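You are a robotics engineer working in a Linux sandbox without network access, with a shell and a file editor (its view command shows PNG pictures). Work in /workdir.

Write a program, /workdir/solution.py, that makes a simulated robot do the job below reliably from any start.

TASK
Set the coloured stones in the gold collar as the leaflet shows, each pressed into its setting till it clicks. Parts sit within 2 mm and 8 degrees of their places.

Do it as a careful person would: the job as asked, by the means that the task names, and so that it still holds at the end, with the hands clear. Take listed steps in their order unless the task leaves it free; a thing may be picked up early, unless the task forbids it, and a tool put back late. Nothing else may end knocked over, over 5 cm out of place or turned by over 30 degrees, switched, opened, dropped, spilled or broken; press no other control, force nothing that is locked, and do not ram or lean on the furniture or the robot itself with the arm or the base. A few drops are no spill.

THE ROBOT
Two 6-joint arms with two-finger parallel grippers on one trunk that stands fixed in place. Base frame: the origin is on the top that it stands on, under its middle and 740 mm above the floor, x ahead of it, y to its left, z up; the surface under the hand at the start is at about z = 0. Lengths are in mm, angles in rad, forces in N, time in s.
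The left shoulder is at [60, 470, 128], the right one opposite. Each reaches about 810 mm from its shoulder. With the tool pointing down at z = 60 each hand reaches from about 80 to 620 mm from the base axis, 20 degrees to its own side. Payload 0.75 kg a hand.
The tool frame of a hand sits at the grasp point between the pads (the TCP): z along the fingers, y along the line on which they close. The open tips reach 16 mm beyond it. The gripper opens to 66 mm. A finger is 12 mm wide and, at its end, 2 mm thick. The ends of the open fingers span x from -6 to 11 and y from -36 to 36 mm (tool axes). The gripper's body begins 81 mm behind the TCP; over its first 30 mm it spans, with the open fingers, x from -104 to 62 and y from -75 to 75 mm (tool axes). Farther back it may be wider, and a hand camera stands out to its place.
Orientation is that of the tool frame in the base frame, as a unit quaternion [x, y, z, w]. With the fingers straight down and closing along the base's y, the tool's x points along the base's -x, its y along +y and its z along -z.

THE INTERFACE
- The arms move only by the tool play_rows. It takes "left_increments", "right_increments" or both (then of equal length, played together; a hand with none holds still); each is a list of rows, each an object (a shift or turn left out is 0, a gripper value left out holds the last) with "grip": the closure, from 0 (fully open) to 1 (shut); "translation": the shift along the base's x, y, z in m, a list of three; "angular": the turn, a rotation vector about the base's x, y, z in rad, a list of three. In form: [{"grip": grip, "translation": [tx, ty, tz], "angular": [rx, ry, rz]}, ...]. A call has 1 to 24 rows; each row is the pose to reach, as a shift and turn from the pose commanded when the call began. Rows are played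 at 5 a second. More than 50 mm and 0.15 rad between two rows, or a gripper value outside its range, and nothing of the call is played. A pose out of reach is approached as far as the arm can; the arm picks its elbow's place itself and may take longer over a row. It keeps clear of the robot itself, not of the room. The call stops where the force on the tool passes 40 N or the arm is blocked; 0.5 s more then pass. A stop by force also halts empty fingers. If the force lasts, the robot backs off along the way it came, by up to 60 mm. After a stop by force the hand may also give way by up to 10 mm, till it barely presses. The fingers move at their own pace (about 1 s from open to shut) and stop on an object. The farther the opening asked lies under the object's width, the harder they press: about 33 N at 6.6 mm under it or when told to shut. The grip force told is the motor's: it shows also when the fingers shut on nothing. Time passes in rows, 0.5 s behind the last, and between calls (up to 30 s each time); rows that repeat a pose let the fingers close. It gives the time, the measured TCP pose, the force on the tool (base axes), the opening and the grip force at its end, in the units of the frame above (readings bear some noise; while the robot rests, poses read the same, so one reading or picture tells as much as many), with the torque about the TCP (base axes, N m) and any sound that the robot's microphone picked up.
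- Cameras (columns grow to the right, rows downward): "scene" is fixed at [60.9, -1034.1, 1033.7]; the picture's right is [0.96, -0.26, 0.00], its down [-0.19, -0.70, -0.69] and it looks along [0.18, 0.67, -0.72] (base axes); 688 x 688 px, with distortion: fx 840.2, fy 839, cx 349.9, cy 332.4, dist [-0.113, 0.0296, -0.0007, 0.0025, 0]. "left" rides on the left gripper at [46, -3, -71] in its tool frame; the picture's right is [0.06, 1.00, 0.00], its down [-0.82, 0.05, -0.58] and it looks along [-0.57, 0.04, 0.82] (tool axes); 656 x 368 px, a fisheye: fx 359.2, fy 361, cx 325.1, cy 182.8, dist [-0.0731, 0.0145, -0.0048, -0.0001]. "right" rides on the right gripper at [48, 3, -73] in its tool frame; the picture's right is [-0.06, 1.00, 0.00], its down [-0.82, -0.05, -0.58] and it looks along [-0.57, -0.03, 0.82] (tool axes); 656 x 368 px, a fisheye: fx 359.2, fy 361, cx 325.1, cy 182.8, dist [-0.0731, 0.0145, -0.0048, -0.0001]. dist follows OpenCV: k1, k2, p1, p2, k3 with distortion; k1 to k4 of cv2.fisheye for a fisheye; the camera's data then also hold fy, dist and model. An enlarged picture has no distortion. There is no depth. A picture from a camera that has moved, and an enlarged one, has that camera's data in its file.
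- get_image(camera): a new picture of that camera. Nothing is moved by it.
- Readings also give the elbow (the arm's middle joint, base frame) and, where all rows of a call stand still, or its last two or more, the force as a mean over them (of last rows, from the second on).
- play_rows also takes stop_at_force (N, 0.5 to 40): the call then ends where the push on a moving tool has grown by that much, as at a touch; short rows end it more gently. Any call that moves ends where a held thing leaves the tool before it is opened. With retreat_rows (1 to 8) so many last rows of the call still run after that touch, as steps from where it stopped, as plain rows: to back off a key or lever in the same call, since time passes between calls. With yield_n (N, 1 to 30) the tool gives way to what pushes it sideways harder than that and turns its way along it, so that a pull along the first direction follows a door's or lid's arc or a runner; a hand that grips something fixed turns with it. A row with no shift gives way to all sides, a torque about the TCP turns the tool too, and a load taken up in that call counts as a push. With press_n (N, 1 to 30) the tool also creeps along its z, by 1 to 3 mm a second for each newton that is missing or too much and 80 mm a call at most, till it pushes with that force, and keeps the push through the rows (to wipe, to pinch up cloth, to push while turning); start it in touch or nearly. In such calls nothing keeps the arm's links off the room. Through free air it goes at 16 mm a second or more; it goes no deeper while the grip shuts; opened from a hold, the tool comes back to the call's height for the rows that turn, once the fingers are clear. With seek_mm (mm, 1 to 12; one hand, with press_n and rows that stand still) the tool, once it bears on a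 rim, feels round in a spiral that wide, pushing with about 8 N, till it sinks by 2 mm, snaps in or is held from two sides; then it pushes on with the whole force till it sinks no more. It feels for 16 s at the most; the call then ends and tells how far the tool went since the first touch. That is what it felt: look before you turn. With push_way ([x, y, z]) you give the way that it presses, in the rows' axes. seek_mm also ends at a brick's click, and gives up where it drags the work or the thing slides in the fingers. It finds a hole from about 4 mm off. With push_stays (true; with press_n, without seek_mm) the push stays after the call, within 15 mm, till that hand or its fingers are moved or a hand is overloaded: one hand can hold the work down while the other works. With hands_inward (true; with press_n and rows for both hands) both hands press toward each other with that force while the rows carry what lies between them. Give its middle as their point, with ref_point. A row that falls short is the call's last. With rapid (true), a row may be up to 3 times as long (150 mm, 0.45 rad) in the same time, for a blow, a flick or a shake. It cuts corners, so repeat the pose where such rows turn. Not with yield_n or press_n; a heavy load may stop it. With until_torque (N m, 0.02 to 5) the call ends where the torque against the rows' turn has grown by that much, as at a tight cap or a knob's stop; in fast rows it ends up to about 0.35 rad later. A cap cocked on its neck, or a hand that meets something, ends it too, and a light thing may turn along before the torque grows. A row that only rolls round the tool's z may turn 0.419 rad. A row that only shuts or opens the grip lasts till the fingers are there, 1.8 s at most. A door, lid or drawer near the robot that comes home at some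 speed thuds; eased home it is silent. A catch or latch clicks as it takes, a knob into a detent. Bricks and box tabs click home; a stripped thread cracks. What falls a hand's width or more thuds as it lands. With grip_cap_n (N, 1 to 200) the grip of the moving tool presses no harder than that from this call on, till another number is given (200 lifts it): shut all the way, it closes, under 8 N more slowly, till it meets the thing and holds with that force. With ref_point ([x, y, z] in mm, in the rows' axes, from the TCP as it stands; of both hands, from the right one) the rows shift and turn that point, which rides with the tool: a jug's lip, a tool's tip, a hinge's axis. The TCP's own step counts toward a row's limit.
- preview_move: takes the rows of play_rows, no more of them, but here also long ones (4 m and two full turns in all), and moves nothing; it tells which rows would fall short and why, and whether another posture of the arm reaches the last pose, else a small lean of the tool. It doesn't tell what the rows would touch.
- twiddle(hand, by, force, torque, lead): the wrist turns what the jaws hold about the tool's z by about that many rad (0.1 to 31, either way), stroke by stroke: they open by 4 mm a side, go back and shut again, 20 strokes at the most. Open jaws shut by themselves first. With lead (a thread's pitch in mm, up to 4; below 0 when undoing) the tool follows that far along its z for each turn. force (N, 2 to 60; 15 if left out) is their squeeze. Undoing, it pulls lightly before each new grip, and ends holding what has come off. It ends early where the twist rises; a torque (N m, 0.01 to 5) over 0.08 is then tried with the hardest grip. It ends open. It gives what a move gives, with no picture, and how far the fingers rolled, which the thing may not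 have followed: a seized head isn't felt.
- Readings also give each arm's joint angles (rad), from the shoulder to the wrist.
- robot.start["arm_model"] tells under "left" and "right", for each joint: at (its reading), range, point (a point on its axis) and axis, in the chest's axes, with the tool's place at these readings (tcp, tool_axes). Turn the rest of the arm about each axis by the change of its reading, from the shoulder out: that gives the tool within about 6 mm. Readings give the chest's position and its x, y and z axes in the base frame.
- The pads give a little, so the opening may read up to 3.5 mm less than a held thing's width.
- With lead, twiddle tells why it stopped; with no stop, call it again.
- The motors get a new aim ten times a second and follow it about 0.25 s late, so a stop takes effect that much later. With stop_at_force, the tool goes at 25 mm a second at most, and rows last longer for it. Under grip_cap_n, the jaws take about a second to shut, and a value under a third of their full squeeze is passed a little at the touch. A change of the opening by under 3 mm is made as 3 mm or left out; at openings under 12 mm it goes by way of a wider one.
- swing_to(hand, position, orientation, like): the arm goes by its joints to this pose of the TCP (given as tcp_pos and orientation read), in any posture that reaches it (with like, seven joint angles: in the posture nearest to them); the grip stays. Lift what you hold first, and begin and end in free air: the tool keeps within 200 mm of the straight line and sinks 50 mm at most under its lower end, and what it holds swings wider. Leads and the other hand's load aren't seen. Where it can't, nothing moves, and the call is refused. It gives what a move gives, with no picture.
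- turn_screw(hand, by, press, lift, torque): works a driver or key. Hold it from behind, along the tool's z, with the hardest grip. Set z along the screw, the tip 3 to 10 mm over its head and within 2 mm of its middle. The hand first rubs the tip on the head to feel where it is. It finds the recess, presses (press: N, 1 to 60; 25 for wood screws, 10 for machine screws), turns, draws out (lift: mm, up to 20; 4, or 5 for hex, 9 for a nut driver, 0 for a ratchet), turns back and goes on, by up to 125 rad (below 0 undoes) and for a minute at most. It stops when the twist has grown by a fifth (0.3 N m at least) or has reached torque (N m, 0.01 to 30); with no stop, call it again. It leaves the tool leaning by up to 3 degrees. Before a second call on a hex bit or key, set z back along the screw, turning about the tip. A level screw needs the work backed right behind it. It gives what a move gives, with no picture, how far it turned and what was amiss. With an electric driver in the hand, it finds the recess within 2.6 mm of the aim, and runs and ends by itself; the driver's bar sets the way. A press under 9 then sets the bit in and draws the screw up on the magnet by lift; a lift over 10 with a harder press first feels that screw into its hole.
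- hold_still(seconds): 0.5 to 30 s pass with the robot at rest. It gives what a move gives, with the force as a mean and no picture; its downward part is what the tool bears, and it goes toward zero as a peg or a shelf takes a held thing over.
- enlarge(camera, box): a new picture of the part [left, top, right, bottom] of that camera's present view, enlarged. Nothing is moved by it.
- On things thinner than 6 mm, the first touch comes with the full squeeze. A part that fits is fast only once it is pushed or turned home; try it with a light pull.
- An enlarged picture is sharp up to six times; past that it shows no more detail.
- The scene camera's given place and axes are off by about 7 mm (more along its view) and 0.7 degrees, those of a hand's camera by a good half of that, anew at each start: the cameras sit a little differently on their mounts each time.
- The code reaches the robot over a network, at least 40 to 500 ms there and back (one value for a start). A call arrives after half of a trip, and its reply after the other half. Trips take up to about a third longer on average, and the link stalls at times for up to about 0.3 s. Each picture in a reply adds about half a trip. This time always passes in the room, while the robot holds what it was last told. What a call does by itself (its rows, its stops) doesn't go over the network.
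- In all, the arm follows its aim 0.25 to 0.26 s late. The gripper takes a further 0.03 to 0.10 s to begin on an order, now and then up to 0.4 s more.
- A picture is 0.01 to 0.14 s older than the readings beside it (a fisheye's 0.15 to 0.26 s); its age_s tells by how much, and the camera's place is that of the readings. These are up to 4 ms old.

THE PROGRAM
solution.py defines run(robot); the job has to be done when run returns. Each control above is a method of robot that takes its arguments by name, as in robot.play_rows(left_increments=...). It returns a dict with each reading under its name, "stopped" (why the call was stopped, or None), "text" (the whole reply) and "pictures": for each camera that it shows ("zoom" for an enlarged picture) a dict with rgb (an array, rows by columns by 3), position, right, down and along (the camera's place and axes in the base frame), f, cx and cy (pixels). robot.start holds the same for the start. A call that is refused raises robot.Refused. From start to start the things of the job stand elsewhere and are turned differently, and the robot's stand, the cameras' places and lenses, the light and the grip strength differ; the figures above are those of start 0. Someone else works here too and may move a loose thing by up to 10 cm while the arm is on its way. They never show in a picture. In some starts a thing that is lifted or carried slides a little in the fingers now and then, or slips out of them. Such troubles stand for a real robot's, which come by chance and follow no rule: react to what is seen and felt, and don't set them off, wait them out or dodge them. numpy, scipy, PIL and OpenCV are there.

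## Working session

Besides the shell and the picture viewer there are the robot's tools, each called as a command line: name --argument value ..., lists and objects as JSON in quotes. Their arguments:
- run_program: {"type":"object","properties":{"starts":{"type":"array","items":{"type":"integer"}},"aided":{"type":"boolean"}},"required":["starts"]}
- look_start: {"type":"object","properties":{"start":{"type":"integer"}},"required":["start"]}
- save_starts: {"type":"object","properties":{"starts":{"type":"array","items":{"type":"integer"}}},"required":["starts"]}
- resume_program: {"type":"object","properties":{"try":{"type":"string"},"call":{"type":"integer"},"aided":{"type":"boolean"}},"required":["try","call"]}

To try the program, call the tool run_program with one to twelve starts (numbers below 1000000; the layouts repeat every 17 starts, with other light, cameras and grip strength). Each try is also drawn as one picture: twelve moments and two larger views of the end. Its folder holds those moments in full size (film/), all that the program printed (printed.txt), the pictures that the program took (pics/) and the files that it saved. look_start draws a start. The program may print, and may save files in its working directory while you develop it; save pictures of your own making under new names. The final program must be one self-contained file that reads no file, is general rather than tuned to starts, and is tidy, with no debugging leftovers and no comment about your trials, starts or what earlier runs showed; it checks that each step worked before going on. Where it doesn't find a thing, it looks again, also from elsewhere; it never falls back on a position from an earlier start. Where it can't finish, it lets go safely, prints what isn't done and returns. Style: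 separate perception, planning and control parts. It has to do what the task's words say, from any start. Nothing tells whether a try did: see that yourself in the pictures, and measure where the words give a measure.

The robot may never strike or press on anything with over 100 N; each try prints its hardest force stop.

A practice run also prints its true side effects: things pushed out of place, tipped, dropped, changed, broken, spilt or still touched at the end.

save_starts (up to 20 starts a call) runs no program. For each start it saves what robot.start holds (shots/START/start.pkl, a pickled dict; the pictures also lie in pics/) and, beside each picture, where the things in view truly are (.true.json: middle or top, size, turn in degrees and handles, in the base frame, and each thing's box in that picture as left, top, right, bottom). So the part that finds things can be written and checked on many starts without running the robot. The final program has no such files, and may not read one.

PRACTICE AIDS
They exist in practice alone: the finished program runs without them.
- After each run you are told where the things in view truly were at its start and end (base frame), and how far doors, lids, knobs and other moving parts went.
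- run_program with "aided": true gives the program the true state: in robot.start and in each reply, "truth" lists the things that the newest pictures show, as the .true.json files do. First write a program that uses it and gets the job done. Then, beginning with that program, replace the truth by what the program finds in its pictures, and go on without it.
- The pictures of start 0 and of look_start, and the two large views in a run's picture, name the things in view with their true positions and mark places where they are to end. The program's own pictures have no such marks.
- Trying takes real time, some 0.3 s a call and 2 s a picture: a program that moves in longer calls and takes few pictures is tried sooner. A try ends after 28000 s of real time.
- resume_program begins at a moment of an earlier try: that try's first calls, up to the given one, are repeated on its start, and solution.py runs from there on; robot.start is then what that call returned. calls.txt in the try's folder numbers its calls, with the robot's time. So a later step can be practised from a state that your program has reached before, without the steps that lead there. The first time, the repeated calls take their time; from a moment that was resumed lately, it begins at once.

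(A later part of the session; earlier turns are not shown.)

run_program --starts '[325,547,658,9]' --aided true

```text
start 325: the program ran to its end; ended at 2267 s after 1363 calls; force stops 0; side effects: none; picture: runs/027_start325/film.png
truly, at the start (base frame, mm): white round stone middle [338.0, -325.0, 10.0], turned -94.0 degrees; green square stone middle [259.0, 216.0, 10.0], turned 121.0 degrees; yellow round stone middle [309.0, 246.0, 10.0], turned 58.0 degrees; red square stone middle [357.0, -369.0, 10.0], turned -60.0 degrees; yellow round stone middle [282.0, -312.0, 10.0], turned -24.0 degrees; green square stone middle [299.0, 149.0, 10.0], turned 116.0 degrees; white round stone middle [321.0, -401.0, 10.0], turned 59.0 degrees; blue oval stone middle [348.0, 178.0, 10.0], turned 93.0 degrees; teal oval stone middle [353.0, 226.0, 10.0], turned 11.0 degrees; red oval stone middle [304.0, 197.0, 10.0], turned 29.0 degrees; red oval stone middle [246.0, -344.0, 10.0], turned 19.0 degrees; teal oval stone middle [255.0, 168.0, 10.0], turned -48.0 degrees; blue oval stone middle [265.0, -388.0, 10.0], turned -3.0 degrees; stone tray middle [302.0, -357.0, 6.0], turned -103.0 degrees; stone tray middle [304.0, 197.0, 6.0], turned -59.0 degrees; leaflet middle [533.0, -202.0, 133.0], turned -92.0 degrees
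truly, at the end (base frame, mm): white round stone middle [284.0, -2.0, 27.0], turned -78.0 degrees; green square stone middle [283.0, 114.0, 12.0], turned 79.0 degrees; yellow round stone middle [245.0, -98.0, 27.0], turned 56.0 degrees; red square stone middle [240.0, -70.0, 27.0], turned 89.0 degrees; yellow round stone middle [270.0, -290.0, 10.0], turned 103.0 degrees; green square stone middle [130.0, 6.0, 6.0], turned 91.0 degrees; white round stone middle [284.0, -139.0, 27.0], turned 56.0 degrees; blue oval stone middle [255.0, 15.0, 27.0], turned 34.0 degrees; teal oval stone middle [228.0, -127.0, 27.0], turned -56.0 degrees; red oval stone middle [213.0, -50.0, 27.0], turned 79.0 degrees; red oval stone middle [213.0, -90.0, 27.0], turned 101.0 degrees; teal oval stone middle [268.0, 95.0, 14.0], turned 89.0 degrees; blue oval stone middle [255.0, -155.0, 27.0], turned -33.0 degrees; red ladybird earring middle [344.0, 446.0, 5.0], turned -132.0 degrees; red ladybird earring middle [271.0, 449.0, 5.0], turned -129.0 degrees; white ladybird earring middle [339.0, 379.0, 5.0], turned -102.0 degrees
de the stone
green square stone at -44 degrees: the fingers did not get down beside the stone
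green square stone at -44 degrees: the fingers did not get down beside the stone
green square stone at -44 degrees: the fingers did not get down beside the stone
green square stone at +44 degrees: the fingers did not get down beside the stone
green square stone at +44 degrees: the fingers did not get down beside the stone
green square stone at +44 degrees: the fingers did not get down beside the stone
green square stone at +44 degrees: the fingers did not get down beside the stone
green square stone at +44 degrees: the fingers did not get down beside the stone
green square stone at +44 degrees: the fingers did not get down beside the stone
green square stone at +44 degrees: the fingers did not get down beside the stone
green square stone at +44 degrees: the fingers did not get down beside the stone
INJECTED DROP yellow round stone insert [ 293. -266.]
yellow round stone at -22 degrees: dropped
yellow round stone at +22 degrees: the stone is not where it was
yellow round stone at +22 degrees: the stone is not where it was
yellow round stone at +22 degrees: the stone is not where it was
yellow round stone at +22 degrees: the stone is not where it was
yellow round stone at +22 degrees: the stone is not where it was
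yellow round stone at +22 degrees: the stone is not where it was
yellow round stone at +22 degrees: the stone is not where it was
yellow round stone at +22 degrees: the stone is not where it was
INJECTED DROP red square stone insert [ 321. -211.]
red square stone at +0 degrees: dropped
INJECTED DROP blue oval stone insert [264. -19.]
blue oval stone at +55 degrees: dropped
blue oval stone at +55 degrees: the stone does not stand upright
INJECTED DROP teal oval stone put_down [227.  72.]
teal oval stone at -33 degrees: dropped
teal oval stone at +33 degrees: the stone is not where it was
teal oval stone at +33 degrees: the stone is not where it was
teal oval stone at +33 degrees: the stone is not where it was
teal oval stone at +33 degrees: the stone is not where it was
teal oval stone at +33 degrees: the stone is not where it was
teal oval stone at +33 degrees: the stone is not where it was
teal oval stone at +33 degrees: the stone is not where it was
teal oval stone at +33 degrees: the stone is not where it was
Not done: green square stone at -44 degrees; green square stone at +44 degrees; yellow round stone at +22 degrees; teal oval stone at +33 degrees

start 547: the program ran to its end; ended at 1454 s after 992 calls; force stops 0; side effects: none; picture: runs/027_start547/film.png
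truly, at the start (base frame, mm): white round stone middle [301.0, -368.0, 10.0], turned -76.0 degrees; green square stone middle [214.0, 180.0, 10.0], turned 92.0 degrees; yellow round stone middle [272.0, 182.0, 10.0], turned 30.0 degrees; red square stone middle [333.0, -405.0, 10.0], turned -42.0 degrees; yellow round stone middle [244.0, -374.0, 10.0], turned -6.0 degrees; green square stone middle [217.0, 102.0, 10.0], turned 88.0 degrees; white round stone middle [309.0, -446.0, 10.0], turned 77.0 degrees; blue oval stone middle [275.0, 104.0, 10.0], turned 64.0 degrees; teal oval stone middle [302.0, 145.0, 10.0], turned -17.0 degrees; red oval stone middle [245.0, 142.0, 10.0], turned 1.0 degrees; red oval stone middle [219.0, -415.0, 10.0], turned 37.0 degrees; teal oval stone middle [188.0, 140.0, 10.0], turned -77.0 degrees; blue oval stone middle [251.0, -452.0, 10.0], turned 15.0 degrees; leaflet middle [554.0, 610.0, 133.0], turned -90.0 degrees; white ladybird earring middle [409.0, 397.0, 5.0], turned -48.0 degrees; red ladybird earring middle [344.0, 396.0, 5.0], turned -132.0 degrees
truly, at the end (base frame, mm): white round stone middle [284.0, -52.0, 27.0], turned -76.0 degrees; green square stone middle [261.0, -68.0, 27.0], turned -134.0 degrees; yellow round stone middle [245.0, -92.0, 27.0], turned -164.0 degrees; red square stone middle [240.0, -120.0, 27.0], turned -90.0 degrees; yellow round stone middle [245.0, -148.0, 27.0], turned -6.0 degrees; green square stone middle [261.0, -172.0, 27.0], turned -136.0 degrees; white round stone middle [284.0, -189.0, 27.0], turned 77.0 degrees; blue oval stone middle [255.0, -35.0, 27.0], turned 35.0 degrees; teal oval stone middle [228.0, -63.0, 27.0], turned -124.0 degrees; red oval stone middle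 [213.0, -140.0, 27.0], turned -80.0 degrees; red oval stone middle [213.0, -100.0, 27.0], turned 78.0 degrees; teal oval stone middle [228.0, -177.0, 27.0], turned -57.0 degrees; blue oval stone middle [255.0, -205.0, 27.0], turned -36.0 degrees; stone tray middle [276.0, -410.0, 6.0], turned -85.0 degrees; red ladybird earring middle [344.0, 396.0, 5.0], turned -132.0 degrees; red ladybird earring middle [271.0, 399.0, 5.0], turned -129.0 degrees
INJECTED DROP green square stone insert [249. -68.]
green square stone at -44 degrees: dropped
INJECTED DROP green square stone put_down [230.  56.]
green square stone at -44 degrees: dropped
INJECTED DROP green square stone insert [248. -70.]
green square stone at -44 degrees: dropped
INJECTED DROP green square stone insert [281. -81.]
green square stone at +44 degrees: dropped
INJECTED DROP yellow round stone insert [270. -91.]
yellow round stone at +22 degrees: dropped
INJECTED DROP red square stone insert [ 316. -243.]
red square stone at +0 degrees: dropped
red oval stone at -11 degrees: the stone is not where it was
All stones are set and have clicked.

start 658: the program ran to its end; ended at 3911 s after 2857 calls; force stops 0; side effects: none; picture: runs/027_start658/film.png
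truly, at the start (base frame, mm): white round stone middle [308.0, -383.0, 10.0], turned -79.0 degrees; green square stone middle [135.0, 100.0, 10.0], turned 105.0 degrees; yellow round stone middle [191.0, 115.0, 10.0], turned 43.0 degrees; red square stone middle [338.0, -421.0, 10.0], turned -45.0 degrees; yellow round stone middle [250.0, -386.0, 10.0], turned -9.0 degrees; green square stone middle [156.0, 25.0, 10.0], turned 101.0 degrees; white round stone middle [312.0, -461.0, 10.0], turned 74.0 degrees; blue oval stone middle [212.0, 40.0, 10.0], turned 77.0 degrees; teal oval stone middle [228.0, 85.0, 10.0], turned -4.0 degrees; red oval stone middle [173.0, 70.0, 10.0], turned 14.0 degrees; red oval stone middle [224.0, -426.0, 10.0], turned 34.0 degrees; teal oval stone middle [118.0, 55.0, 10.0], turned -64.0 degrees; blue oval stone middle [254.0, -464.0, 10.0], turned 12.0 degrees; leaflet middle [554.0, 560.0, 133.0], turned -90.0 degrees; white ladybird earring middle [409.0, 347.0, 5.0], turned -48.0 degrees; red ladybird earring middle [344.0, 346.0, 5.0], turned -132.0 degrees
truly, at the end (base frame, mm): white round stone middle [284.0, -102.0, 27.0], turned -77.0 degrees; green square stone middle [105.0, 13.0, 10.0], turned -162.0 degrees; yellow round stone middle [202.0, -101.0, 24.0], turned -94.0 degrees; red square stone middle [240.0, -170.0, 27.0], turned -180.0 degrees; yellow round stone middle [245.0, -198.0, 27.0], turned -10.0 degrees; green square stone middle [261.0, -222.0, 27.0], turned 134.0 degrees; white round stone middle [284.0, -239.0, 27.0], turned 74.0 degrees; blue oval stone middle [255.0, -85.0, 27.0], turned 35.0 degrees; teal oval stone middle [202.0, -68.0, 24.0], turned -123.0 degrees; red oval stone middle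 [213.0, -190.0, 27.0], turned 103.0 degrees; red oval stone middle [197.0, -247.0, 25.0], turned 120.0 degrees; teal oval stone middle [217.0, -85.0, 24.0], turned 137.0 degrees; blue oval stone middle [255.0, -255.0, 27.0], turned -37.0 degrees; stone tray middle [281.0, -424.0, 6.0], turned -88.0 degrees; drying card middle [275.0, 560.0, 6.0], turned -90.0 degrees; red ladybird earring middle [271.0, 349.0, 5.0], turned -129.0 degrees
ut_down [179. -36.]
green square stone at +44 degrees: dropped
green square stone at +44 degrees: the fingers did not get down beside the stone
green square stone at +44 degrees: the fingers did not get down beside the stone
green square stone at +44 degrees: the fingers did not get down beside the stone
INJECTED DROP yellow round stone insert [ 271. -126.]
yellow round stone at +22 degrees: dropped
yellow round stone at +22 degrees: no such stone was found
yellow round stone at +22 degrees: no such stone was found
yellow round stone at +22 degrees: no such stone was found
yellow round stone at +22 degrees: no such stone was found
yellow round stone at +22 degrees: no such stone was found
yellow round stone at +22 degrees: no such stone was found
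yellow round stone at +22 degrees: no such stone was found
INJECTED DROP teal oval stone insert [ 242. -100.]
teal oval stone at -33 degrees: dropped
teal oval stone at -33 degrees: the stone is not where it was
teal oval stone at -33 degrees: no such stone was found
teal oval stone at -33 degrees: no such stone was found
teal oval stone at -33 degrees: no such stone was found
teal oval stone at -33 degrees: no such stone was found
teal oval stone at -33 degrees: no such stone was found
teal oval stone at -33 degrees: no such stone was found
teal oval stone at +33 degrees: the stone is not where it was
teal oval stone at +33 degrees: the stone is not where it was
teal oval stone at +33 degrees: no such stone was found
teal oval stone at +33 degrees: no such stone was found
teal oval stone at +33 degrees: no such stone was found
teal oval stone at +33 degrees: no such stone was found
teal oval stone at +33 degrees: no such stone was found
teal oval stone at +33 degrees: no such stone was found
INJECTED DROP red oval stone put_down [ 238. -206.]
red oval stone at -11 degrees: dropped
red oval stone at +11 degrees: the stone is not where it was
red oval stone at +11 degrees: the stone is not where it was
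red oval stone at +11 degrees: the stone is not where it was
red oval stone at +11 degrees: no such stone was found
red oval stone at +11 degrees: no such stone was found
red oval stone at +11 degrees: no such stone was found
red oval stone at +11 degrees: the stone is not where it was
red oval stone at +11 degrees: the stone is not where it was
Not done: green square stone at +44 degrees; yellow round stone at +22 degrees; teal oval stone at -33 degrees; teal oval stone at +33 degrees; red oval stone at +11 degrees

start 9: the program ran to its end; ended at 2223 s after 1436 calls; force stops 0; side effects: none; picture: runs/027_start9/film.png
truly, at the start (base frame, mm): white round stone middle [208.0, -259.0, 10.0], turned -97.0 degrees; green square stone middle [307.0, 249.0, 10.0], turned 62.0 degrees; yellow round stone middle [358.0, 222.0, 10.0], turned -1.0 degrees; red square stone middle [225.0, -304.0, 10.0], turned -63.0 degrees; yellow round stone middle [152.0, -244.0, 10.0], turned -27.0 degrees; green square stone middle [270.0, 181.0, 10.0], turned 57.0 degrees; white round stone middle [187.0, -334.0, 10.0], turned 56.0 degrees; blue oval stone middle [322.0, 153.0, 10.0], turned 34.0 degrees; teal oval stone middle [365.0, 174.0, 10.0], turned -47.0 degrees; red oval stone middle [314.0, 201.0, 10.0], turned -29.0 degrees; red oval stone middle [115.0, -274.0, 10.0], turned 16.0 degrees; teal oval stone middle [264.0, 228.0, 10.0], turned -107.0 degrees; blue oval stone middle [131.0, -319.0, 10.0], turned -6.0 degrees; white ladybird earring middle [409.0, 447.0, 5.0], turned -48.0 degrees; red ladybird earring middle [344.0, 446.0, 5.0], turned -132.0 degrees; green ladybird earring middle [412.0, 373.0, 5.0], turned -109.0 degrees
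truly, at the end (base frame, mm): white round stone middle [284.0, -2.0, 27.0], turned -95.0 degrees; green square stone middle [240.0, -70.0, 29.0], turned 0.0 degrees; yellow round stone middle [123.0, 67.0, 6.0], turned -28.0 degrees; red square stone middle [203.0, 32.0, 24.0], turned -90.0 degrees; yellow round stone middle [245.0, -98.0, 27.0], turned -28.0 degrees; green square stone middle [261.0, -122.0, 27.0], turned 133.0 degrees; white round stone middle [284.0, -139.0, 27.0], turned 56.0 degrees; blue oval stone middle [255.0, 15.0, 27.0], turned 35.0 degrees; teal oval stone middle [228.0, -127.0, 27.0], turned -57.0 degrees; red oval stone middle [213.0, -50.0, 27.0], turned -101.0 degrees; red oval stone middle [213.0, -90.0, 27.0], turned 100.0 degrees; teal oval stone middle [228.0, -13.0, 27.0], turned -124.0 degrees; blue oval stone middle [255.0, -155.0, 27.0], turned -38.0 degrees; red ladybird earring middle [344.0, 446.0, 5.0], turned -132.0 degrees; red ladybird earring middle [271.0, 449.0, 5.0], turned -129.0 degrees; white ladybird earring middle [339.0, 379.0, 5.0], turned -102.0 degrees
INJECTED DROP green square stone insert [220.  -1.]
green square stone at -44 degrees: dropped
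INJECTED DROP green square stone put_down [252. 136.]
green square stone at -44 degrees: dropped
INJECTED DROP green square stone put_down [261. 140.]
green square stone at -44 degrees: dropped
green square stone at -44 degrees: the stone met the bezel's rim
green square stone at -44 degrees: the stone met the bezel's rim
green square stone at -44 degrees: the stone does not go into its setting
INJECTED DROP green square stone put_down [228. -37.]
dropped
green square stone at +44 degrees: no such stone was found
green square stone at +44 degrees: the stone is not where it was
green square stone at +44 degrees: the stone is not where it was
green square stone at +44 degrees: the stone is not where it was
green square stone at +44 degrees: the stone is not where it was
green square stone at +44 degrees: the stone is not where it was
green square stone at +44 degrees: the stone is not where it was
green square stone at +44 degrees: the stone is not where it was
INJECTED DROP yellow round stone put_down [266. 107.]
yellow round stone at +22 degrees: dropped
INJECTED DROP yellow round stone insert [253. -20.]
yellow round stone at +22 degrees: dropped
yellow round stone at +22 degrees: a place is out of the right arm's reach
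yellow round stone at +22 degrees: a place is out of the right arm's reach
yellow round stone at +22 degrees: a place is out of the right arm's reach
yellow round stone at +22 degrees: a place is out of the right arm's reach
yellow round stone at +22 degrees: a place is out of the right arm's reach
yellow round stone at +22 degrees: a place is out of the right arm's reach
red square stone at +0 degrees: the fingers did not close on the stone
red square stone at +0 degrees: the fingers did not close on the stone
red square stone at +0 degrees: the fingers did not close on the stone
red square stone at +0 degrees: the fingers did not close on the stone
red square stone at +0 degrees: the fingers did not close on the stone
red square stone at +0 degrees: the fingers did not close on the stone
red square stone at +0 degrees: the fingers did not close on the stone
red square stone at +0 degrees: the fingers did not close on the stone
Not done: green square stone at +44 degrees; yellow round stone at +22 degrees; red square stone at +0 degrees
```

```bash
cd /workdir; grep -n '>>' runs/027_start325/dev.txt | head -20; awk 'NR>=60 && NR<=150' runs/027_start325/dev.txt | cut -c1-220
```

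```text
45:>> white round stone at -66 degrees: clicked
74:>> white round stone at +66 degrees: clicked
114:>> INJECTED DROP green square stone insert [229.  -6.]
115:>> green square stone at -44 degrees: dropped
126:>> INJECTED DROP green square stone put_down [234. 110.]
127:>> green square stone at -44 degrees: dropped
152:>> green square stone at -44 degrees: the fingers did not get down beside the stone
177:>> green square stone at -44 degrees: the fingers did not get down beside the stone
199:>> green square stone at -44 degrees: the fingers did not get down beside the stone
221:>> green square stone at -44 degrees: the fingers did not get down beside the stone
242:>> green square stone at -44 degrees: the fingers did not get down beside the stone
268:>> green square stone at -44 degrees: the fingers did not get down beside the stone
294:>> green square stone at +44 degrees: the fingers did not get down beside the stone
320:>> green square stone at +44 degrees: the fingers did not get down beside the stone
342:>> green square stone at +44 degrees: the fingers did not get down beside the stone
364:>> green square stone at +44 degrees: the fingers did not get down beside the stone
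385:>> green square stone at +44 degrees: the fingers did not get down beside the stone
407:>> green square stone at +44 degrees: the fingers did not get down beside the stone
431:>> green square stone at +44 degrees: the fingers did not get down beside the stone
452:>> green square stone at +44 degrees: the fingers did not get down beside the stone
  collar [-0.23 -0.64  0.59 -0.31 -0.16  0.1 ] 174 0.57
  lined [0.13 0.12 0.  ] call 84
  lowered 10.6 [ 0.   -0.62  0.88] 7.5 insert
 [17] call 86 right sits ('white round stone', [285.0, -2.0, 28.0], -78.0, 0)
  collar [ 0.06 -0.32  0.27 -0.    0.04  0.1 ] 173 0.59
  SITS round [ 0.73 -0.21  0.65] gripz 4.3
 [18] call 90 right go_over ('white round stone', [284.0, -2.0, 28.0], -78.0, 0)
  collar [-0.29 -0.46  0.06 -0.03  0.12  0.08] 216 0.73
  lined [ 0.49 -0.19  0.  ] call 91
  lowered 6.8 [ 0.15 -0.93 14.51] 7.6 press_home
    push 12 35.4 False
   TEXT 94 ['heard: snap']
    push 13 34.4 True
    push 5 34.5 True
>> white round stone at +66 degrees: clicked
 [19] call 103 left calibrate 
  fingers [-7.07  1.18  3.83] 0.93
  collar [-17.12  -7.96  -5.68  -2.3   -0.1   -3.36] 606 0.79
  move off [-3.37 -0.06  2.69 -1.19 -0.45 -0.41] calibrate
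 [20] call 106 left calibrate 
  fingers [ 0.08  0.1  -0.17] 0.96
  collar [ 0.13  4.83 -3.13 -0.23  0.52 -0.21] 458 0.73
  move off [-4.2  -1.46  7.47  0.34  1.59  0.2 ] calibrate
 [21] call 109 left calibrate 
  fingers [-0.03  0.02  0.14] 1.0
  collar [ 1.78 -2.32  2.3  -0.03  0.56 -0.07] 542 0.78
  move off [-2.   -5.3  -0.43 -0.31 -0.55  0.07] survey
 [22] call 116 left survey 
 [23] call 117 left survey 
  rec red [305. 189.  10.] ('oval', array([308.3, 189.4,   7. ]), 122, 'tilt', 0, np.float64(0.09))
  rec yellow [310. 238.  10.] ('round', array([310.1, 237.9,   9.8]), -5, 'tilt', 0, np.float64(0.11))
  rec green [301. 140.  10.] ('square', array([305.9, 140. ,   4.8]), 27, 'tilt', 0, np.float64(0.1))
  rec green [260. 207.  10.] ('square', array([263.6, 207.8,   5.1]), 32, 'tilt', 0, np.float64(0.13))
  rec teal [354. 219.  10.] ('oval', array([360.1, 220.5,   4.4]), 103, 'tilt', 0, np.float64(0.11))
  rec teal [257. 159.  10.] ('oval', array([260.5, 158.8,   4.8]), 42, 'tilt', 0, np.float64(0.13))
  rec blue [351. 171.  10.] ('oval', array([355. , 171.4,   6.2]), -177, 'tilt', 0, np.float64(0.2))
  move off [-1.84 -3.22  2.3  -0.13 -0.65 -0.13] pick
 [24] call 120 left sight_stone ('green square stone', [299.0, 149.0, 10.0], 116.0, 0)
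  rec green [303. 142.  10.] ('square', array([304. , 142.5,   9.7]), 27, 'tilt', 0, np.float64(0.14))
 [25] call 123 left sight_stone ('green square stone', [299.0, 149.0, 10.0], 116.0, 0)
  rec green [304. 143.  10.] ('square', array([304.2, 142.8,  10.7]), 28, 'tilt', 0, np.float64(0.2))
  lined [ 0.23 -0.09  0.  ] call 126
  lowered 6.9 [-84.9  115.67 -10.97] 1.7 take
  picked green square stone [1.29 0.   4.96] 14.5 call 128
  lowered 7.0 [-45.68  27.5   -3.91] 5.8 put_down
  move off [-0.08  3.1  -4.26  0.36 -0.17  0.3 ] rise
  move off [ 0.84 -4.93  3.2  -2.25  0.47 -0.07] park
 [26] call 142 right sight_stone ('green square stone', [202.0, 33.0, 24.0], 117.0, 0)
  rec green [208.  23.  24.] ('square', array([208.1,  23.3,  23.4]), 28, 'tilt', 0, np.float64(0.1))
 [27] call 145 right sight_stone ('green square stone', [202.0, 33.0, 24.0], 117.0, 0)
  rec green [208.  23.  24.] ('square', array([208.2,  23.3,  23.8]), 28, 'tilt', 0, np.float64(0.17))
  lined [-0.55  0.15  0.  ] call 149
  lowered 7.2 [-45.95  25.61   2.75] -0.7 take
  picked green square stone [0.07 0.   5.49] 14.5 call 151
>> INJECTED DROP green square stone insert [229.  -6.]
>> green square stone at -44 degrees: dropped
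  move off [ 2.75  2.01  3.16  0.06 -0.28  0.38] park
 [28] call 162 left sight_stone ('green square stone', [259.0, 216.0, 10.0], 121.0, 0)
  rec green [262. 209.  10.] ('square', array([262.5, 208.9,  10. ]), 32, 'tilt', 0, np.float64(0.15))
 [29] call 165 left sight_stone ('green square stone', [259.0, 216.0, 10.0], 121.0, 0)
  rec green [263. 209.  10.] ('square', array([262.9, 209.3,  10.7]), 32, 'tilt', 0, np.float64(0.21))
  lined [ 0.2  -0.37  0.  ] call 168
  lowered 8.5 [-162.58  120.96   -9.47] 2.0 take
  lined [-0.09  0.38  0.  ] call 172
  lowered 10.4 [-163.55  121.08  -12.89] 2.3 take
  picked green square stone [0.59 0.   3.34] 14.5 call 174
>> INJECTED DROP green square stone put_down [234. 110.]
>> green square stone at -44 degrees: dropped
 [30] call 184 left survey 
 [31] call 185 left survey 
  rec green [284. 107.  10.] ('square', array([288.8, 106.9,   1. ]), -126, 'tilt', 90, np.float64(0.23))
  rec teal [254. 164.  10.] ('oval', array([256.8, 164.7,   5. ]), 40, 'tilt', 0, np.float64(0.15))
 [32] call 186 left survey 
  rec green [132.  -4.  10.] None
 [33] call 187 left survey 
 [34] call 190 left sight_stone ('green square stone', [279.0, 117.0, 12.0], -128.0, 90)
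  rec green [286. 111.  10.] ('square', array([284.8, 111.8,  10.4]), -127, 'tilt', 90, np.float64(0.26))
  move off [-4.68 -2.04 -0.67 -0.65  1.47 -0.15] pick
  move off [-4.68 -1.18 -1.42 -0.66  1.46 -0.32] approach
  lined [-0.03  0.51  0.  ] call 198
  lowered 7.7 [-68.59  81.15  -7.12] 10.9 take
  move off [-3.65 -1.19 -1.13 -0.7   1.36 -0.2 ] approach
  lined [0.18 0.67 0.  ] call 203
  lowered 9.7 [-68.81  80.46  -7.36] 15.2 take
  move off [-4.3  -3.73 -1.14 -0.81  1.39 -0.31] approach
  lined [ 0.41 -0.24  0.  ] call 210
  lowered 10.2 [-69.61  81.29  -7.55] 16.4 take
  move off [-3.37 -2.41 -1.27 -0.52  1.53 -0.31] approach
  lined [-0.49  0.01  0.  ] call 216
  lowered 10.4 [-69.35  82.22  -7.27] 16.0 take
  lined [0.47 0.05 0.  ] call 223
```

```bash
cd /workdir; cat sheet.py; grep -n -A22 'INJECTED DROP yellow' runs/027_start325/dev.txt | cut -c1-200 | head -50; grep -n -A28 'INJECTED DROP teal' runs/027_start325/dev.txt | cut -c1-200 | head -10;  grep -n -B14 -m1 'teal oval stone at +33 degrees: the stone is not' runs/027_start325/dev.txt | cut -c1-200
```

```text
import cv2,sys,pickle,numpy as np
from PIL import Image,ImageDraw
L=pickle.load(open(f'/workdir/runs/{sys.argv[1]}/log.pkl','rb'))[0];H=int(sys.argv[2]);idx=[int(x) for x in sys.argv[3:]]
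x=y=0;W=Image.new('RGB',(1300,H*8))
for i in idx:
    im=Image.fromarray(cv2.imdecode(L[i]['pic']['rgb'],1));im=im.resize((im.width*H//im.height,H),Image.LANCZOS);ImageDraw.Draw(im).text((3,3),f"{i} {L[i]['tag']}",fill=(255,0,255))
    if x+im.width>1300: x=0;y+=H
    W.paste(im,(x,y));x+=im.width
W.crop((0,0,1300,y+H)).save('/workdir/tmp/m.png')
461:>> INJECTED DROP yellow round stone insert [ 293. -266.]
462->> yellow round stone at -22 degrees: dropped
463- [90] call 681 left sight_stone ('yellow round stone', [306.0, 239.0, 10.0], 58.0, 0)
464-  rec yellow [311. 233.  10.] ('round', array([310.5, 232.8,  10.7]), 0, 'tilt', 0, np.float64(0.1))
465- [91] call 684 left sight_stone ('yellow round stone', [306.0, 239.0, 10.0], 58.0, 0)
466-  rec yellow [311. 233.  10.] ('round', array([310.4, 232.9,  11.6]), -3, 'tilt', 0, np.float64(0.16))
467-  lined [ 0.3  -0.33  0.  ] call 689
468-  lowered 8.9 [-154.4   173.4    -8.81] 2.5 take
469-  move off [ 3.84  0.94  3.02  0.38 -1.12  0.06] approach
470-  lined [-0.67  0.06  0.  ] call 694
471-  lowered 10.6 [-154.18  174.04  -11.91] 3.2 take
472-  picked yellow round stone [ 1.2  -0.    3.06] 14.7 call 696
473-  move off [10.69 -1.07  0.3   0.82 -1.21 -0.37] carry
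474-  move off [ 7.87  1.9   1.19  0.19 -1.11 -0.28] put_down
475-  lowered 9.0 [-42.09 -24.88  -3.41] 5.3 put_down
476-  move off [ 8.44 -1.55 -0.38  0.21 -1.13  0.07] rise
477-  move off [ 6.28  1.57 -0.48  0.27 -0.88  0.21] rise
478-  move off [-6.39 -3.22  0.66 -0.83  0.19  0.3 ] park
479- [92] call 710 right sight_stone ('yellow round stone', [208.0, 33.0, 24.0], 57.0, 0)
480-  rec yellow [213.  23.  24.] ('round', array([213.7,  23.7,  23.3]), 0, 'tilt', 0, np.float64(0.09))
481- [93] call 713 right sight_stone ('yellow round stone', [208.0, 33.0, 24.0], 57.0, 0)
482-  rec yellow [213.  24.  24.] ('round', array([213.8,  23.9,  23.6]), 0, 'tilt', 0, np.float64(0.19))
483-  lined [-0.16 -0.13  0.  ] call 720
775:>> INJECTED DROP teal oval stone put_down [227.  72.]
776->> teal oval stone at -33 degrees: dropped
777- [167] call 1119 left sight_stone ('teal oval stone', [350.0, 220.0, 10.0], 11.0, 0)
778-  rec teal [352. 215.  10.] ('oval', array([352. , 214.4,  11. ]), 102, 'tilt', 0, np.float64(0.2))
779- [168] call 1122 left sight_stone ('teal oval stone', [350.0, 220.0, 10.0], 11.0, 0)
780-  rec teal [352. 215.  10.] ('oval', array([352.3, 214.6,  11.6]), 102, 'tilt', 0, np.float64(0.34))
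781-  lined [0.14 0.13 0.  ] call 1127
782-  lowered 7.7 [-115.52  196.51  -11.15] 2.8 take
783-  picked teal oval stone [1.84 0.   3.48] 16.6 call 1129
784-  move off [ 3.28  2.91  0.03  0.79 -0.5  -0.68] carry
822- [178] call 1188 right survey 
823-  rec yellow [ 476. -286.   10.] None
824-  rec yellow [ 475. -323.   10.] None
825- [179] call 1189 right survey 
826-  move off [ 3.6  -0.86 -2.1   0.45  0.05  0.1 ] park
827- [180] call 1193 left survey 
828- [181] call 1194 left survey 
829-  rec red [302. 184.  10.] ('oval', array([307.1, 184.5,   6.1]), 120, 'tilt', 0, np.float64(0.09))
830-  rec green [290. 105.  10.] ('square', array([297.4, 104.2,   1.1]), -102, 'tilt', 90, np.float64(0.2))
831-  rec teal [276.  86.  10.] ('oval', array([280. ,  84.9,   6.8]), 19, 'tilt', 9, np.float64(0.42))
832- [182] call 1195 left survey 
833-  rec green [132.  -3.  10.] ('square', array([137. ,  -8.7,   1.1]), -12, 'tilt', 7, np.float64(0.51))
834- [183] call 1198 left sight_stone ('teal oval stone', [268.0, 95.0, 14.0], 89.0, 38)
835-  rec teal [277.  88.  10.] None
836:>> teal oval stone at +33 degrees: the stone is not where it was
```

```bash
cd /workdir; grep -n -B8 -m2 'yellow round stone at +22 degrees: the stone is not' runs/027_start325/dev.txt | cut -c1-200; python sheet.py 027_start325 320 30 31 32 34 181 182 183
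```

```text
509->> yellow round stone at -22 degrees: clicked
510- [99] call 757 right survey 
511- [100] call 758 right survey 
512-  rec red [ 256. -353.   10.] ('oval', array([ 260.7, -353. ,    5.9]), 111, 'tilt', 0, np.float64(0.11))
513-  rec yellow [ 281. -298.   10.] ('round', array([ 289.1, -298.3,    4.3]), 75, 'tilt', 90, np.float64(0.53))
514-  rec blue [ 276. -396.   10.] ('oval', array([ 280.6, -397.5,    5.7]), 89, 'tilt', 0, np.float64(0.12))
515- [101] call 761 right sight_stone ('yellow round stone', [270.0, -290.0, 10.0], 103.0, 146)
516-  rec yellow [ 281. -299.   10.] None
517:>> yellow round stone at +22 degrees: the stone is not where it was
--
519- [103] call 765 right survey 
520-  rec red [ 368. -375.   10.] ('square', array([ 372.8, -376.6,    5.6]), 30, 'tilt', 0, np.float64(0.09))
521-  rec red [ 257. -353.   10.] ('oval', array([ 258.6, -353.2,    7. ]), 110, 'tilt', 0, np.float64(0.1))
522-  rec yellow [ 281. -298.   10.] ('round', array([ 284. , -298.7,    7.1]), 68, 'tilt', 90, np.float64(0.38))
523-  rec yellow [ 277. -297.   10.] ('round', array([ 282.5, -297.9,    6.4]), -112, 'tilt', 90, np.float64(0.17))
524-  rec blue [ 277. -395.   10.] ('oval', array([ 278.7, -397.8,    6.4]), 89, 'tilt', 0, np.float64(0.1))
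525- [104] call 768 right sight_stone ('yellow round stone', [270.0, -290.0, 10.0], 103.0, 146)
526-  rec yellow [ 282. -299.   10.] None
527:>> yellow round stone at +22 degrees: the stone is not where it was
```

View /workdir/tmp/m.png

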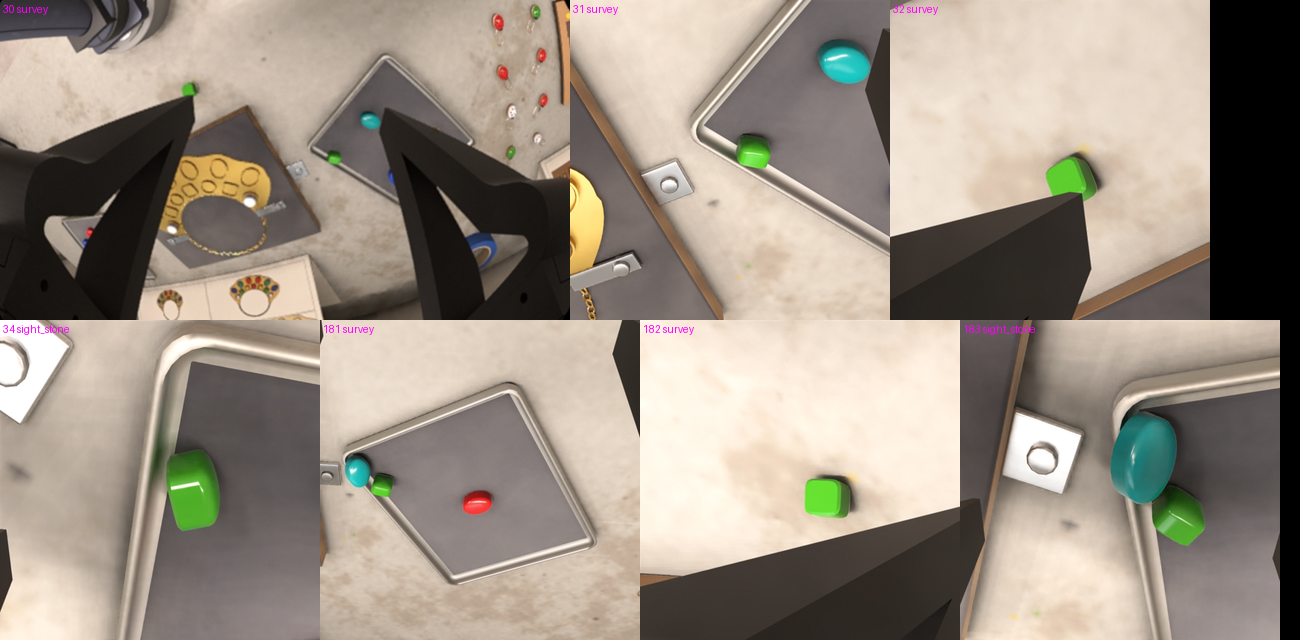

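```bash
cd /workdir; f=runs/027_start658/dev.txt; grep -n -A22 -m1 'INJECTED DROP yellow' $f | cut -c1-170; echo ...; grep -n -A26 -m1 'INJECTED DROP teal' $f | cut -c1-170; echo ...;  grep -n -B6 -m1 'red oval stone at +11 degrees: the stone is not' $f | cut -c1-170; echo ...; grep -n -B22 -m1 'did not get down' $f | cut -c1-170
```

```text
436:>> INJECTED DROP yellow round stone insert [ 271. -126.]
437->> yellow round stone at +22 degrees: dropped
438- [126] call 548 right survey 
439- [127] call 549 right survey 
440- [128] call 550 right survey 
441-  move off [ 5.15  2.42 -0.39  0.39 -0.76  0.25] park
442- [129] call 554 left survey 
443- [130] call 555 left survey 
444- [131] call 556 left survey 
445- [132] call 560 right survey 
446- [133] call 561 right survey 
447-  rec green [ 273. -239.   27.] None
448- [134] call 564 right survey 
449- [135] call 565 right survey 
450- [136] call 566 right survey 
451- [137] call 567 right survey 
452- [138] call 570 right survey 
453- [139] call 571 right survey 
454- [140] call 572 right survey 
455- [141] call 575 right survey 
456- [142] call 576 right survey 
457- [143] call 577 right survey 
458-  move off [ 4.53 -2.05  1.37 -0.1  -1.36  0.35] survey
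...
996:>> INJECTED DROP teal oval stone insert [ 242. -100.]
997->> teal oval stone at -33 degrees: dropped
998-  move off [-0.68  4.89 -0.59  0.7  -0.58  0.23] park
999- [406] call 1189 left sight_stone ('teal oval stone', [228.0, 84.0, 10.0], -4.0, 0)
1000-  rec teal [248.  76.  10.] ('oval', array([247.8,  74.5,  12.3]), 88, 'tilt', 2, np.float64(0.18))
1001- [407] call 1192 left sight_stone ('teal oval stone', [228.0, 84.0, 10.0], -4.0, 0)
1002-  rec teal [249.  76.  10.] ('oval', array([248.7,  74.1,  13.3]), 88, 'tilt', 1, np.float64(0.31))
1003-  move off [-2.16  5.38 -3.05  1.45  0.61  0.22] approach
1004-  lined [ 0.23 -0.18  0.  ] call 1196
1005-  lowered 4.6 [-156.08   73.13  -10.63] 2.6 take
1006-  lined [-0.22 -0.31  0.  ] call 1205
1007-  lowered 5.3 [-154.56   73.31   -8.24] 2.4 take
1008-  picked teal oval stone [0.95 0.09 5.26] 16.3 call 1207
1009-  lowered 5.7 [-44.71  24.2   -1.36] 2.6 put_down
1010-  move off [ 1.04 -2.37  4.33 -0.94 -0.32  0.05] rise
1011-  move off [ 2.63 -3.99  1.54 -0.34 -0.69 -0.14] park
1012- [408] call 1220 right sight_stone ('teal oval stone', [217.0, -85.0, 24.0], 137.0, 180)
1013->> teal oval stone at -33 degrees: the stone is not where it was
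1014- [409] call 1223 right survey 
1015- [410] call 1224 right survey 
1016-  rec green [129.   2.  10.] ('square', array([130.4,   4. ,   5.7]), 19, 'tilt', 0, np.float64(0.31))
1017- [411] call 1225 right survey 
1018- [412] call 1226 right survey 
1019- [413] call 1230 left survey 
1020- [414] call 1231 left survey 
1021- [415] call 1232 left survey 
1022- [416] call 1236 right survey 
...
1804- [930] call 2314 right survey 
1805-  rec red [ 227. -258.   24.] ('oval', array([ 225.2, -256.8,   25.7]), -134, 'tilt', 90, np.float64(0.49))
1806- [931] call 2317 right sight_stone ('blue oval stone', [255.0, -255.0, 27.0], -37.0, 0)
1807-  rec red [ 225. -257.   24.] ('oval', array([ 225. , -257.2,   26.9]), 26, 'tilt', 5, np.float64(0.52))
1808- [932] call 2321 right sight_stone ('blue oval stone', [255.0, -255.0, 27.0], -37.0, 0)
1809-  rec red [ 226. -257.   24.] None
1810:>> red oval stone at +11 degrees: the stone is not where it was
...
315-  rec red [198.  60.  10.] ('oval', array([198.5,  60.1,  10.8]), 106, 'tilt', 0, np.float64(0.12))
316-  rec yellow [214. 105.  10.] ('round', array([212.8, 105. ,  12.2]), 7, 'tilt', 0, np.float64(0.14))
317-  rec green [130.   2.  10.] ('square', array([129.6,   0. ,   9.7]), 20, 'tilt', 0, np.float64(0.14))
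318-  rec teal [252.  75.  10.] ('oval', array([253.2,  75.1,   9.6]), 88, 'tilt', 0, np.float64(0.1))
319-  rec teal [142.  41.  10.] ('oval', array([141.8,  41.1,  10.6]), 28, 'tilt', 0, np.float64(0.13))
320-  rec blue [237.  29.  10.] ('oval', array([237.3,  28.9,  10.1]), -11, 'tilt', 0, np.float64(0.14))
321- [103] call 366 left survey 
322- [104] call 371 right sight_stone ('green square stone', [105.0, 13.0, 10.0], -162.0, 0)
323-  rec green [128.   0.  10.] ('square', array([128.7,   0.2,   8.9]), 19, 'tilt', 0, np.float64(0.28))
324-  move off [ 0.43 -4.02  1.01 -0.84  0.16  0.  ] pick
325- [105] call 374 right sight_stone ('green square stone', [105.0, 13.0, 10.0], -162.0, 0)
326-  rec green [128.  -0.  10.] ('square', array([129. ,  -0.2,   9.8]), 19, 'tilt', 0, np.float64(0.36))
327-  lined [-0.09 -0.17  0.  ] call 376
328-  lowered 7.9 [-171.76   38.56   -8.24] 7.5 take
329-  lined [-0.42  0.04  0.  ] call 379
330-  lowered 6.7 [-170.65   38.1    -8.21] 7.1 take
331-  lined [ 0.55 -0.18  0.  ] call 383
332-  lowered 11.4 [-172.07   39.22   -8.51] 10.4 take
333-  lined [0.38 0.67 0.  ] call 385
334-  lowered 11.9 [-170.98   37.12   -8.41] 11.2 take
335-  lined [ 0.23 -0.61  0.  ] call 388
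336-  lowered 10.9 [-171.99   39.67   -8.4 ] 9.8 take
337:>> green square stone at +44 degrees: the fingers did not get down beside the stone
```

```bash
cd /workdir; python sheet.py 027_start658 320 105 126 127 408 409 411 931 932
```

```text
(no output)
```

View /workdir/tmp/m.png

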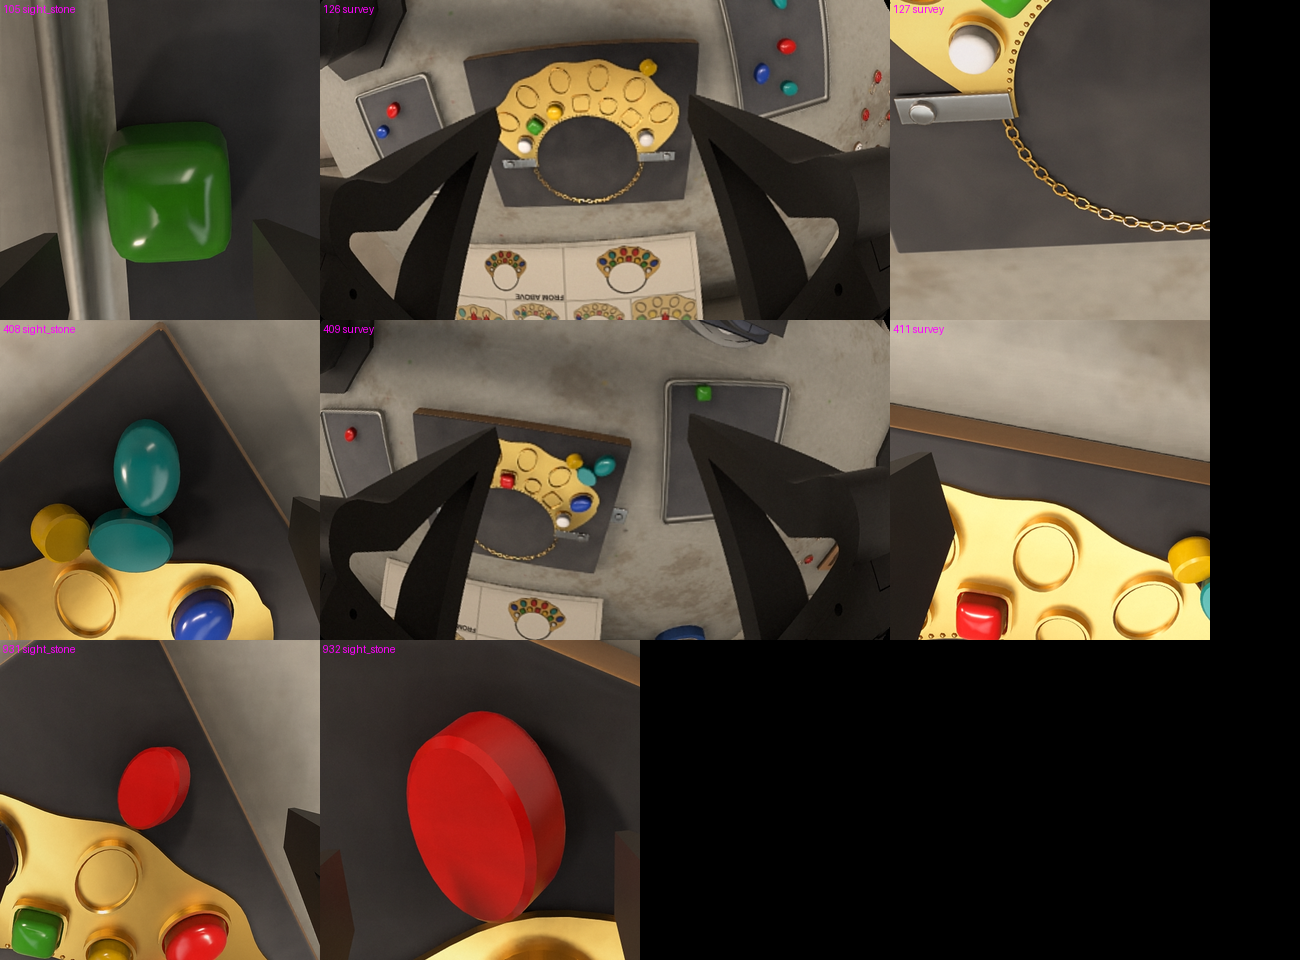

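```bash
cd /workdir; f=runs/027_start9/dev.txt; grep -n -B26 -m1 'does not go into' $f | cut -c1-170; echo ...; grep -n -B7 -m1 'green square stone at +44 degrees: the stone is not' $f | cut -c1-170; echo ...;  grep -n -B9 -m1 'out of the right' $f | cut -c1-170; echo ...; grep -n -B16 -m1 'did not close' $f | cut -c1-170
```

```text
178- [40] call 249 right measure_load ('green square stone', [287.0, -98.0, 47.0], -46.0, 174)
179-  load (array([-0.65, -0.36, -1.69]), array([-0. , -0. , -0.1]))
180- [41] call 251 right insert ('green square stone', [262.0, -122.0, 46.0], -45.0, 174)
181-  collar [ 0.01  0.1   0.27 -0.03 -0.11  0.04] 243 0.73
182-  lined [ 0.21 -0.67  0.  ] call 253
183- [42] call 254 right insert ('green square stone', [260.0, -121.0, 33.0], -45.0, 175)
184-  collar [-0.02  0.14  0.49 -0.02 -0.12  0.  ] 214 0.71
185-  lined [ 0.04 -0.04  0.  ] call 256
186-  lowered 9.3 [-0.99 -0.25  1.05] 12.0 insert
187- [43] call 258 right sits ('green square stone', [259.0, -123.0, 27.0], -46.0, 174)
188-  collar [-0.38  0.25  0.13 -0.01 -0.14  0.03] 234 0.78
189-  SITS square [-1.26  0.19  1.08] gripz 5.2
190->> green square stone at -44 degrees: the stone met the bezel's rim
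191- [44] call 261 right measure_load ('green square stone', [287.0, -98.0, 46.0], -46.0, 174)
192-  load (array([ 0.01, -0.  ,  0.02]), array([-0.06, -0.  , -0.25]))
193- [45] call 263 right insert ('green square stone', [261.0, -121.0, 46.0], -45.0, 174)
194-  collar [ 0.04  0.04  0.38 -0.12 -0.07  0.  ] 238 0.71
195-  lined [ 0.03 -0.32  0.  ] call 264
196- [46] call 265 right insert ('green square stone', [261.0, -121.0, 36.0], -45.0, 175)
197-  collar [ 0.21  0.05  0.34  0.04 -0.1   0.01] 225 0.73
198-  lined [0.28 0.03 0.  ] call 269
199-  lowered 11.4 [-0.96 -0.27  1.07] 8.9 insert
200- [47] call 271 right sits ('green square stone', [259.0, -123.0, 27.0], -45.0, 174)
201-  collar [ 0.12  0.14  0.2   0.07 -0.2  -0.01] 224 0.73
202-  SITS square [-1.2   0.25  1.03] gripz 5.2
203->> green square stone at -44 degrees: the stone met the bezel's rim
204:>> green square stone at -44 degrees: the stone does not go into its setting
...
372- [116] call 458 left survey 
373- [117] call 459 left survey 
374-  rec green [242. -92.  27.] None
375-  rec green [240. -73.  27.] ('square', array([244.4, -77.3,  20. ]), 178, 'tilt', 90, np.float64(0.52))
376-  move off [-0.11 -3.91  2.17 -1.02 -0.04  0.15] pick
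377- [118] call 463 right sight_stone ('green square stone', [239.0, -70.0, 29.0], -2.0, 90)
378-  rec green [240. -71.  27.] None
379:>> green square stone at +44 degrees: the stone is not where it was
...
495-  picked yellow round stone [ 1.08  0.   -4.41] 14.3 call 629
496-   TEXT 630 ['right hand would fall short: row 11, 12, 13, 14 (row 11: joint 6 at its end (1 is at the shoulder); short by 3.0 mm and 2.391 rad; another posture of th
497-   TEXT 631 ['right hand would fall short: row 12, 13, 14 (row 12: joint 6 at its end (1 is at the shoulder); short by 3.0 mm and 2.251 rad; another posture of the ar
498-   TEXT 632 ['right hand would fall short: row 12, 13, 14 (row 12: joint 6 at its end (1 is at the shoulder); short by 3.0 mm and 2.461 rad; another posture of the ar
499-  move off [-2.21  2.08  3.02  1.22  0.7   0.18] put_down
500-  lowered 11.1 [-46.93  18.69   8.96] 6.7 put_down
501-  move off [-3.76  0.65 -4.38 -0.28  0.44  0.91] pick
502- [157] call 644 right sight_stone ('yellow round stone', [195.0, 30.0, 26.0], 157.0, 90)
503-  rec yellow [194.  28.  24.] ('round', array([193.9,  29.2,  25.1]), 157, 'tilt', 90, np.float64(0.16))
504:>> yellow round stone at +22 degrees: a place is out of the right arm's reach
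...
566-  collar [-0.19 -0.03  0.03 -0.   -0.14 -0.  ] 306 0.74
567-  move off [ 2.66 -0.86  6.82  0.56 -0.46 -0.32] approach
568-  lined [-0.49  0.21  0.  ] call 731
569- [178] call 732 right insert ('red square stone', [241.0, -68.0, 43.0], -91.0, 16)
570-  collar [-0.34  0.34 -0.   -0.01 -0.08  0.02] 296 0.74
571-  lined [-0.2   0.21  0.  ] call 734
572-  lowered 17.0 [ 0.91  2.31 14.76] 18.7 insert
573- [179] call 736 right sits ('red square stone', [241.0, -68.0, 43.0], -91.0, 15)
574-  collar [-0.27  0.23 -0.17 -0.11 -0.05  0.19] 297 0.74
575-  SITS square [ 1.31  2.3  14.98] gripz 5.4
576-  move off [ 1.06  2.72  7.24  0.76 -0.18 -0.09] put_down
577-  lowered 15.1 [-43.63  26.5   -2.81] 12.1 put_down
578- [180] call 747 right go_over ('green square stone', [239.0, -68.0, 29.0], -3.0, 90)
579-  collar [-0.12  0.32 -0.02 -0.05 -0.18 -0.  ] 325 0.74
580-  lined [ 0.42 -0.54  0.  ] call 748
581-  lowered 7.4 [-0.17  0.95  6.24] 1.8 take
582:>> red square stone at +0 degrees: the fingers did not close on the stone
```

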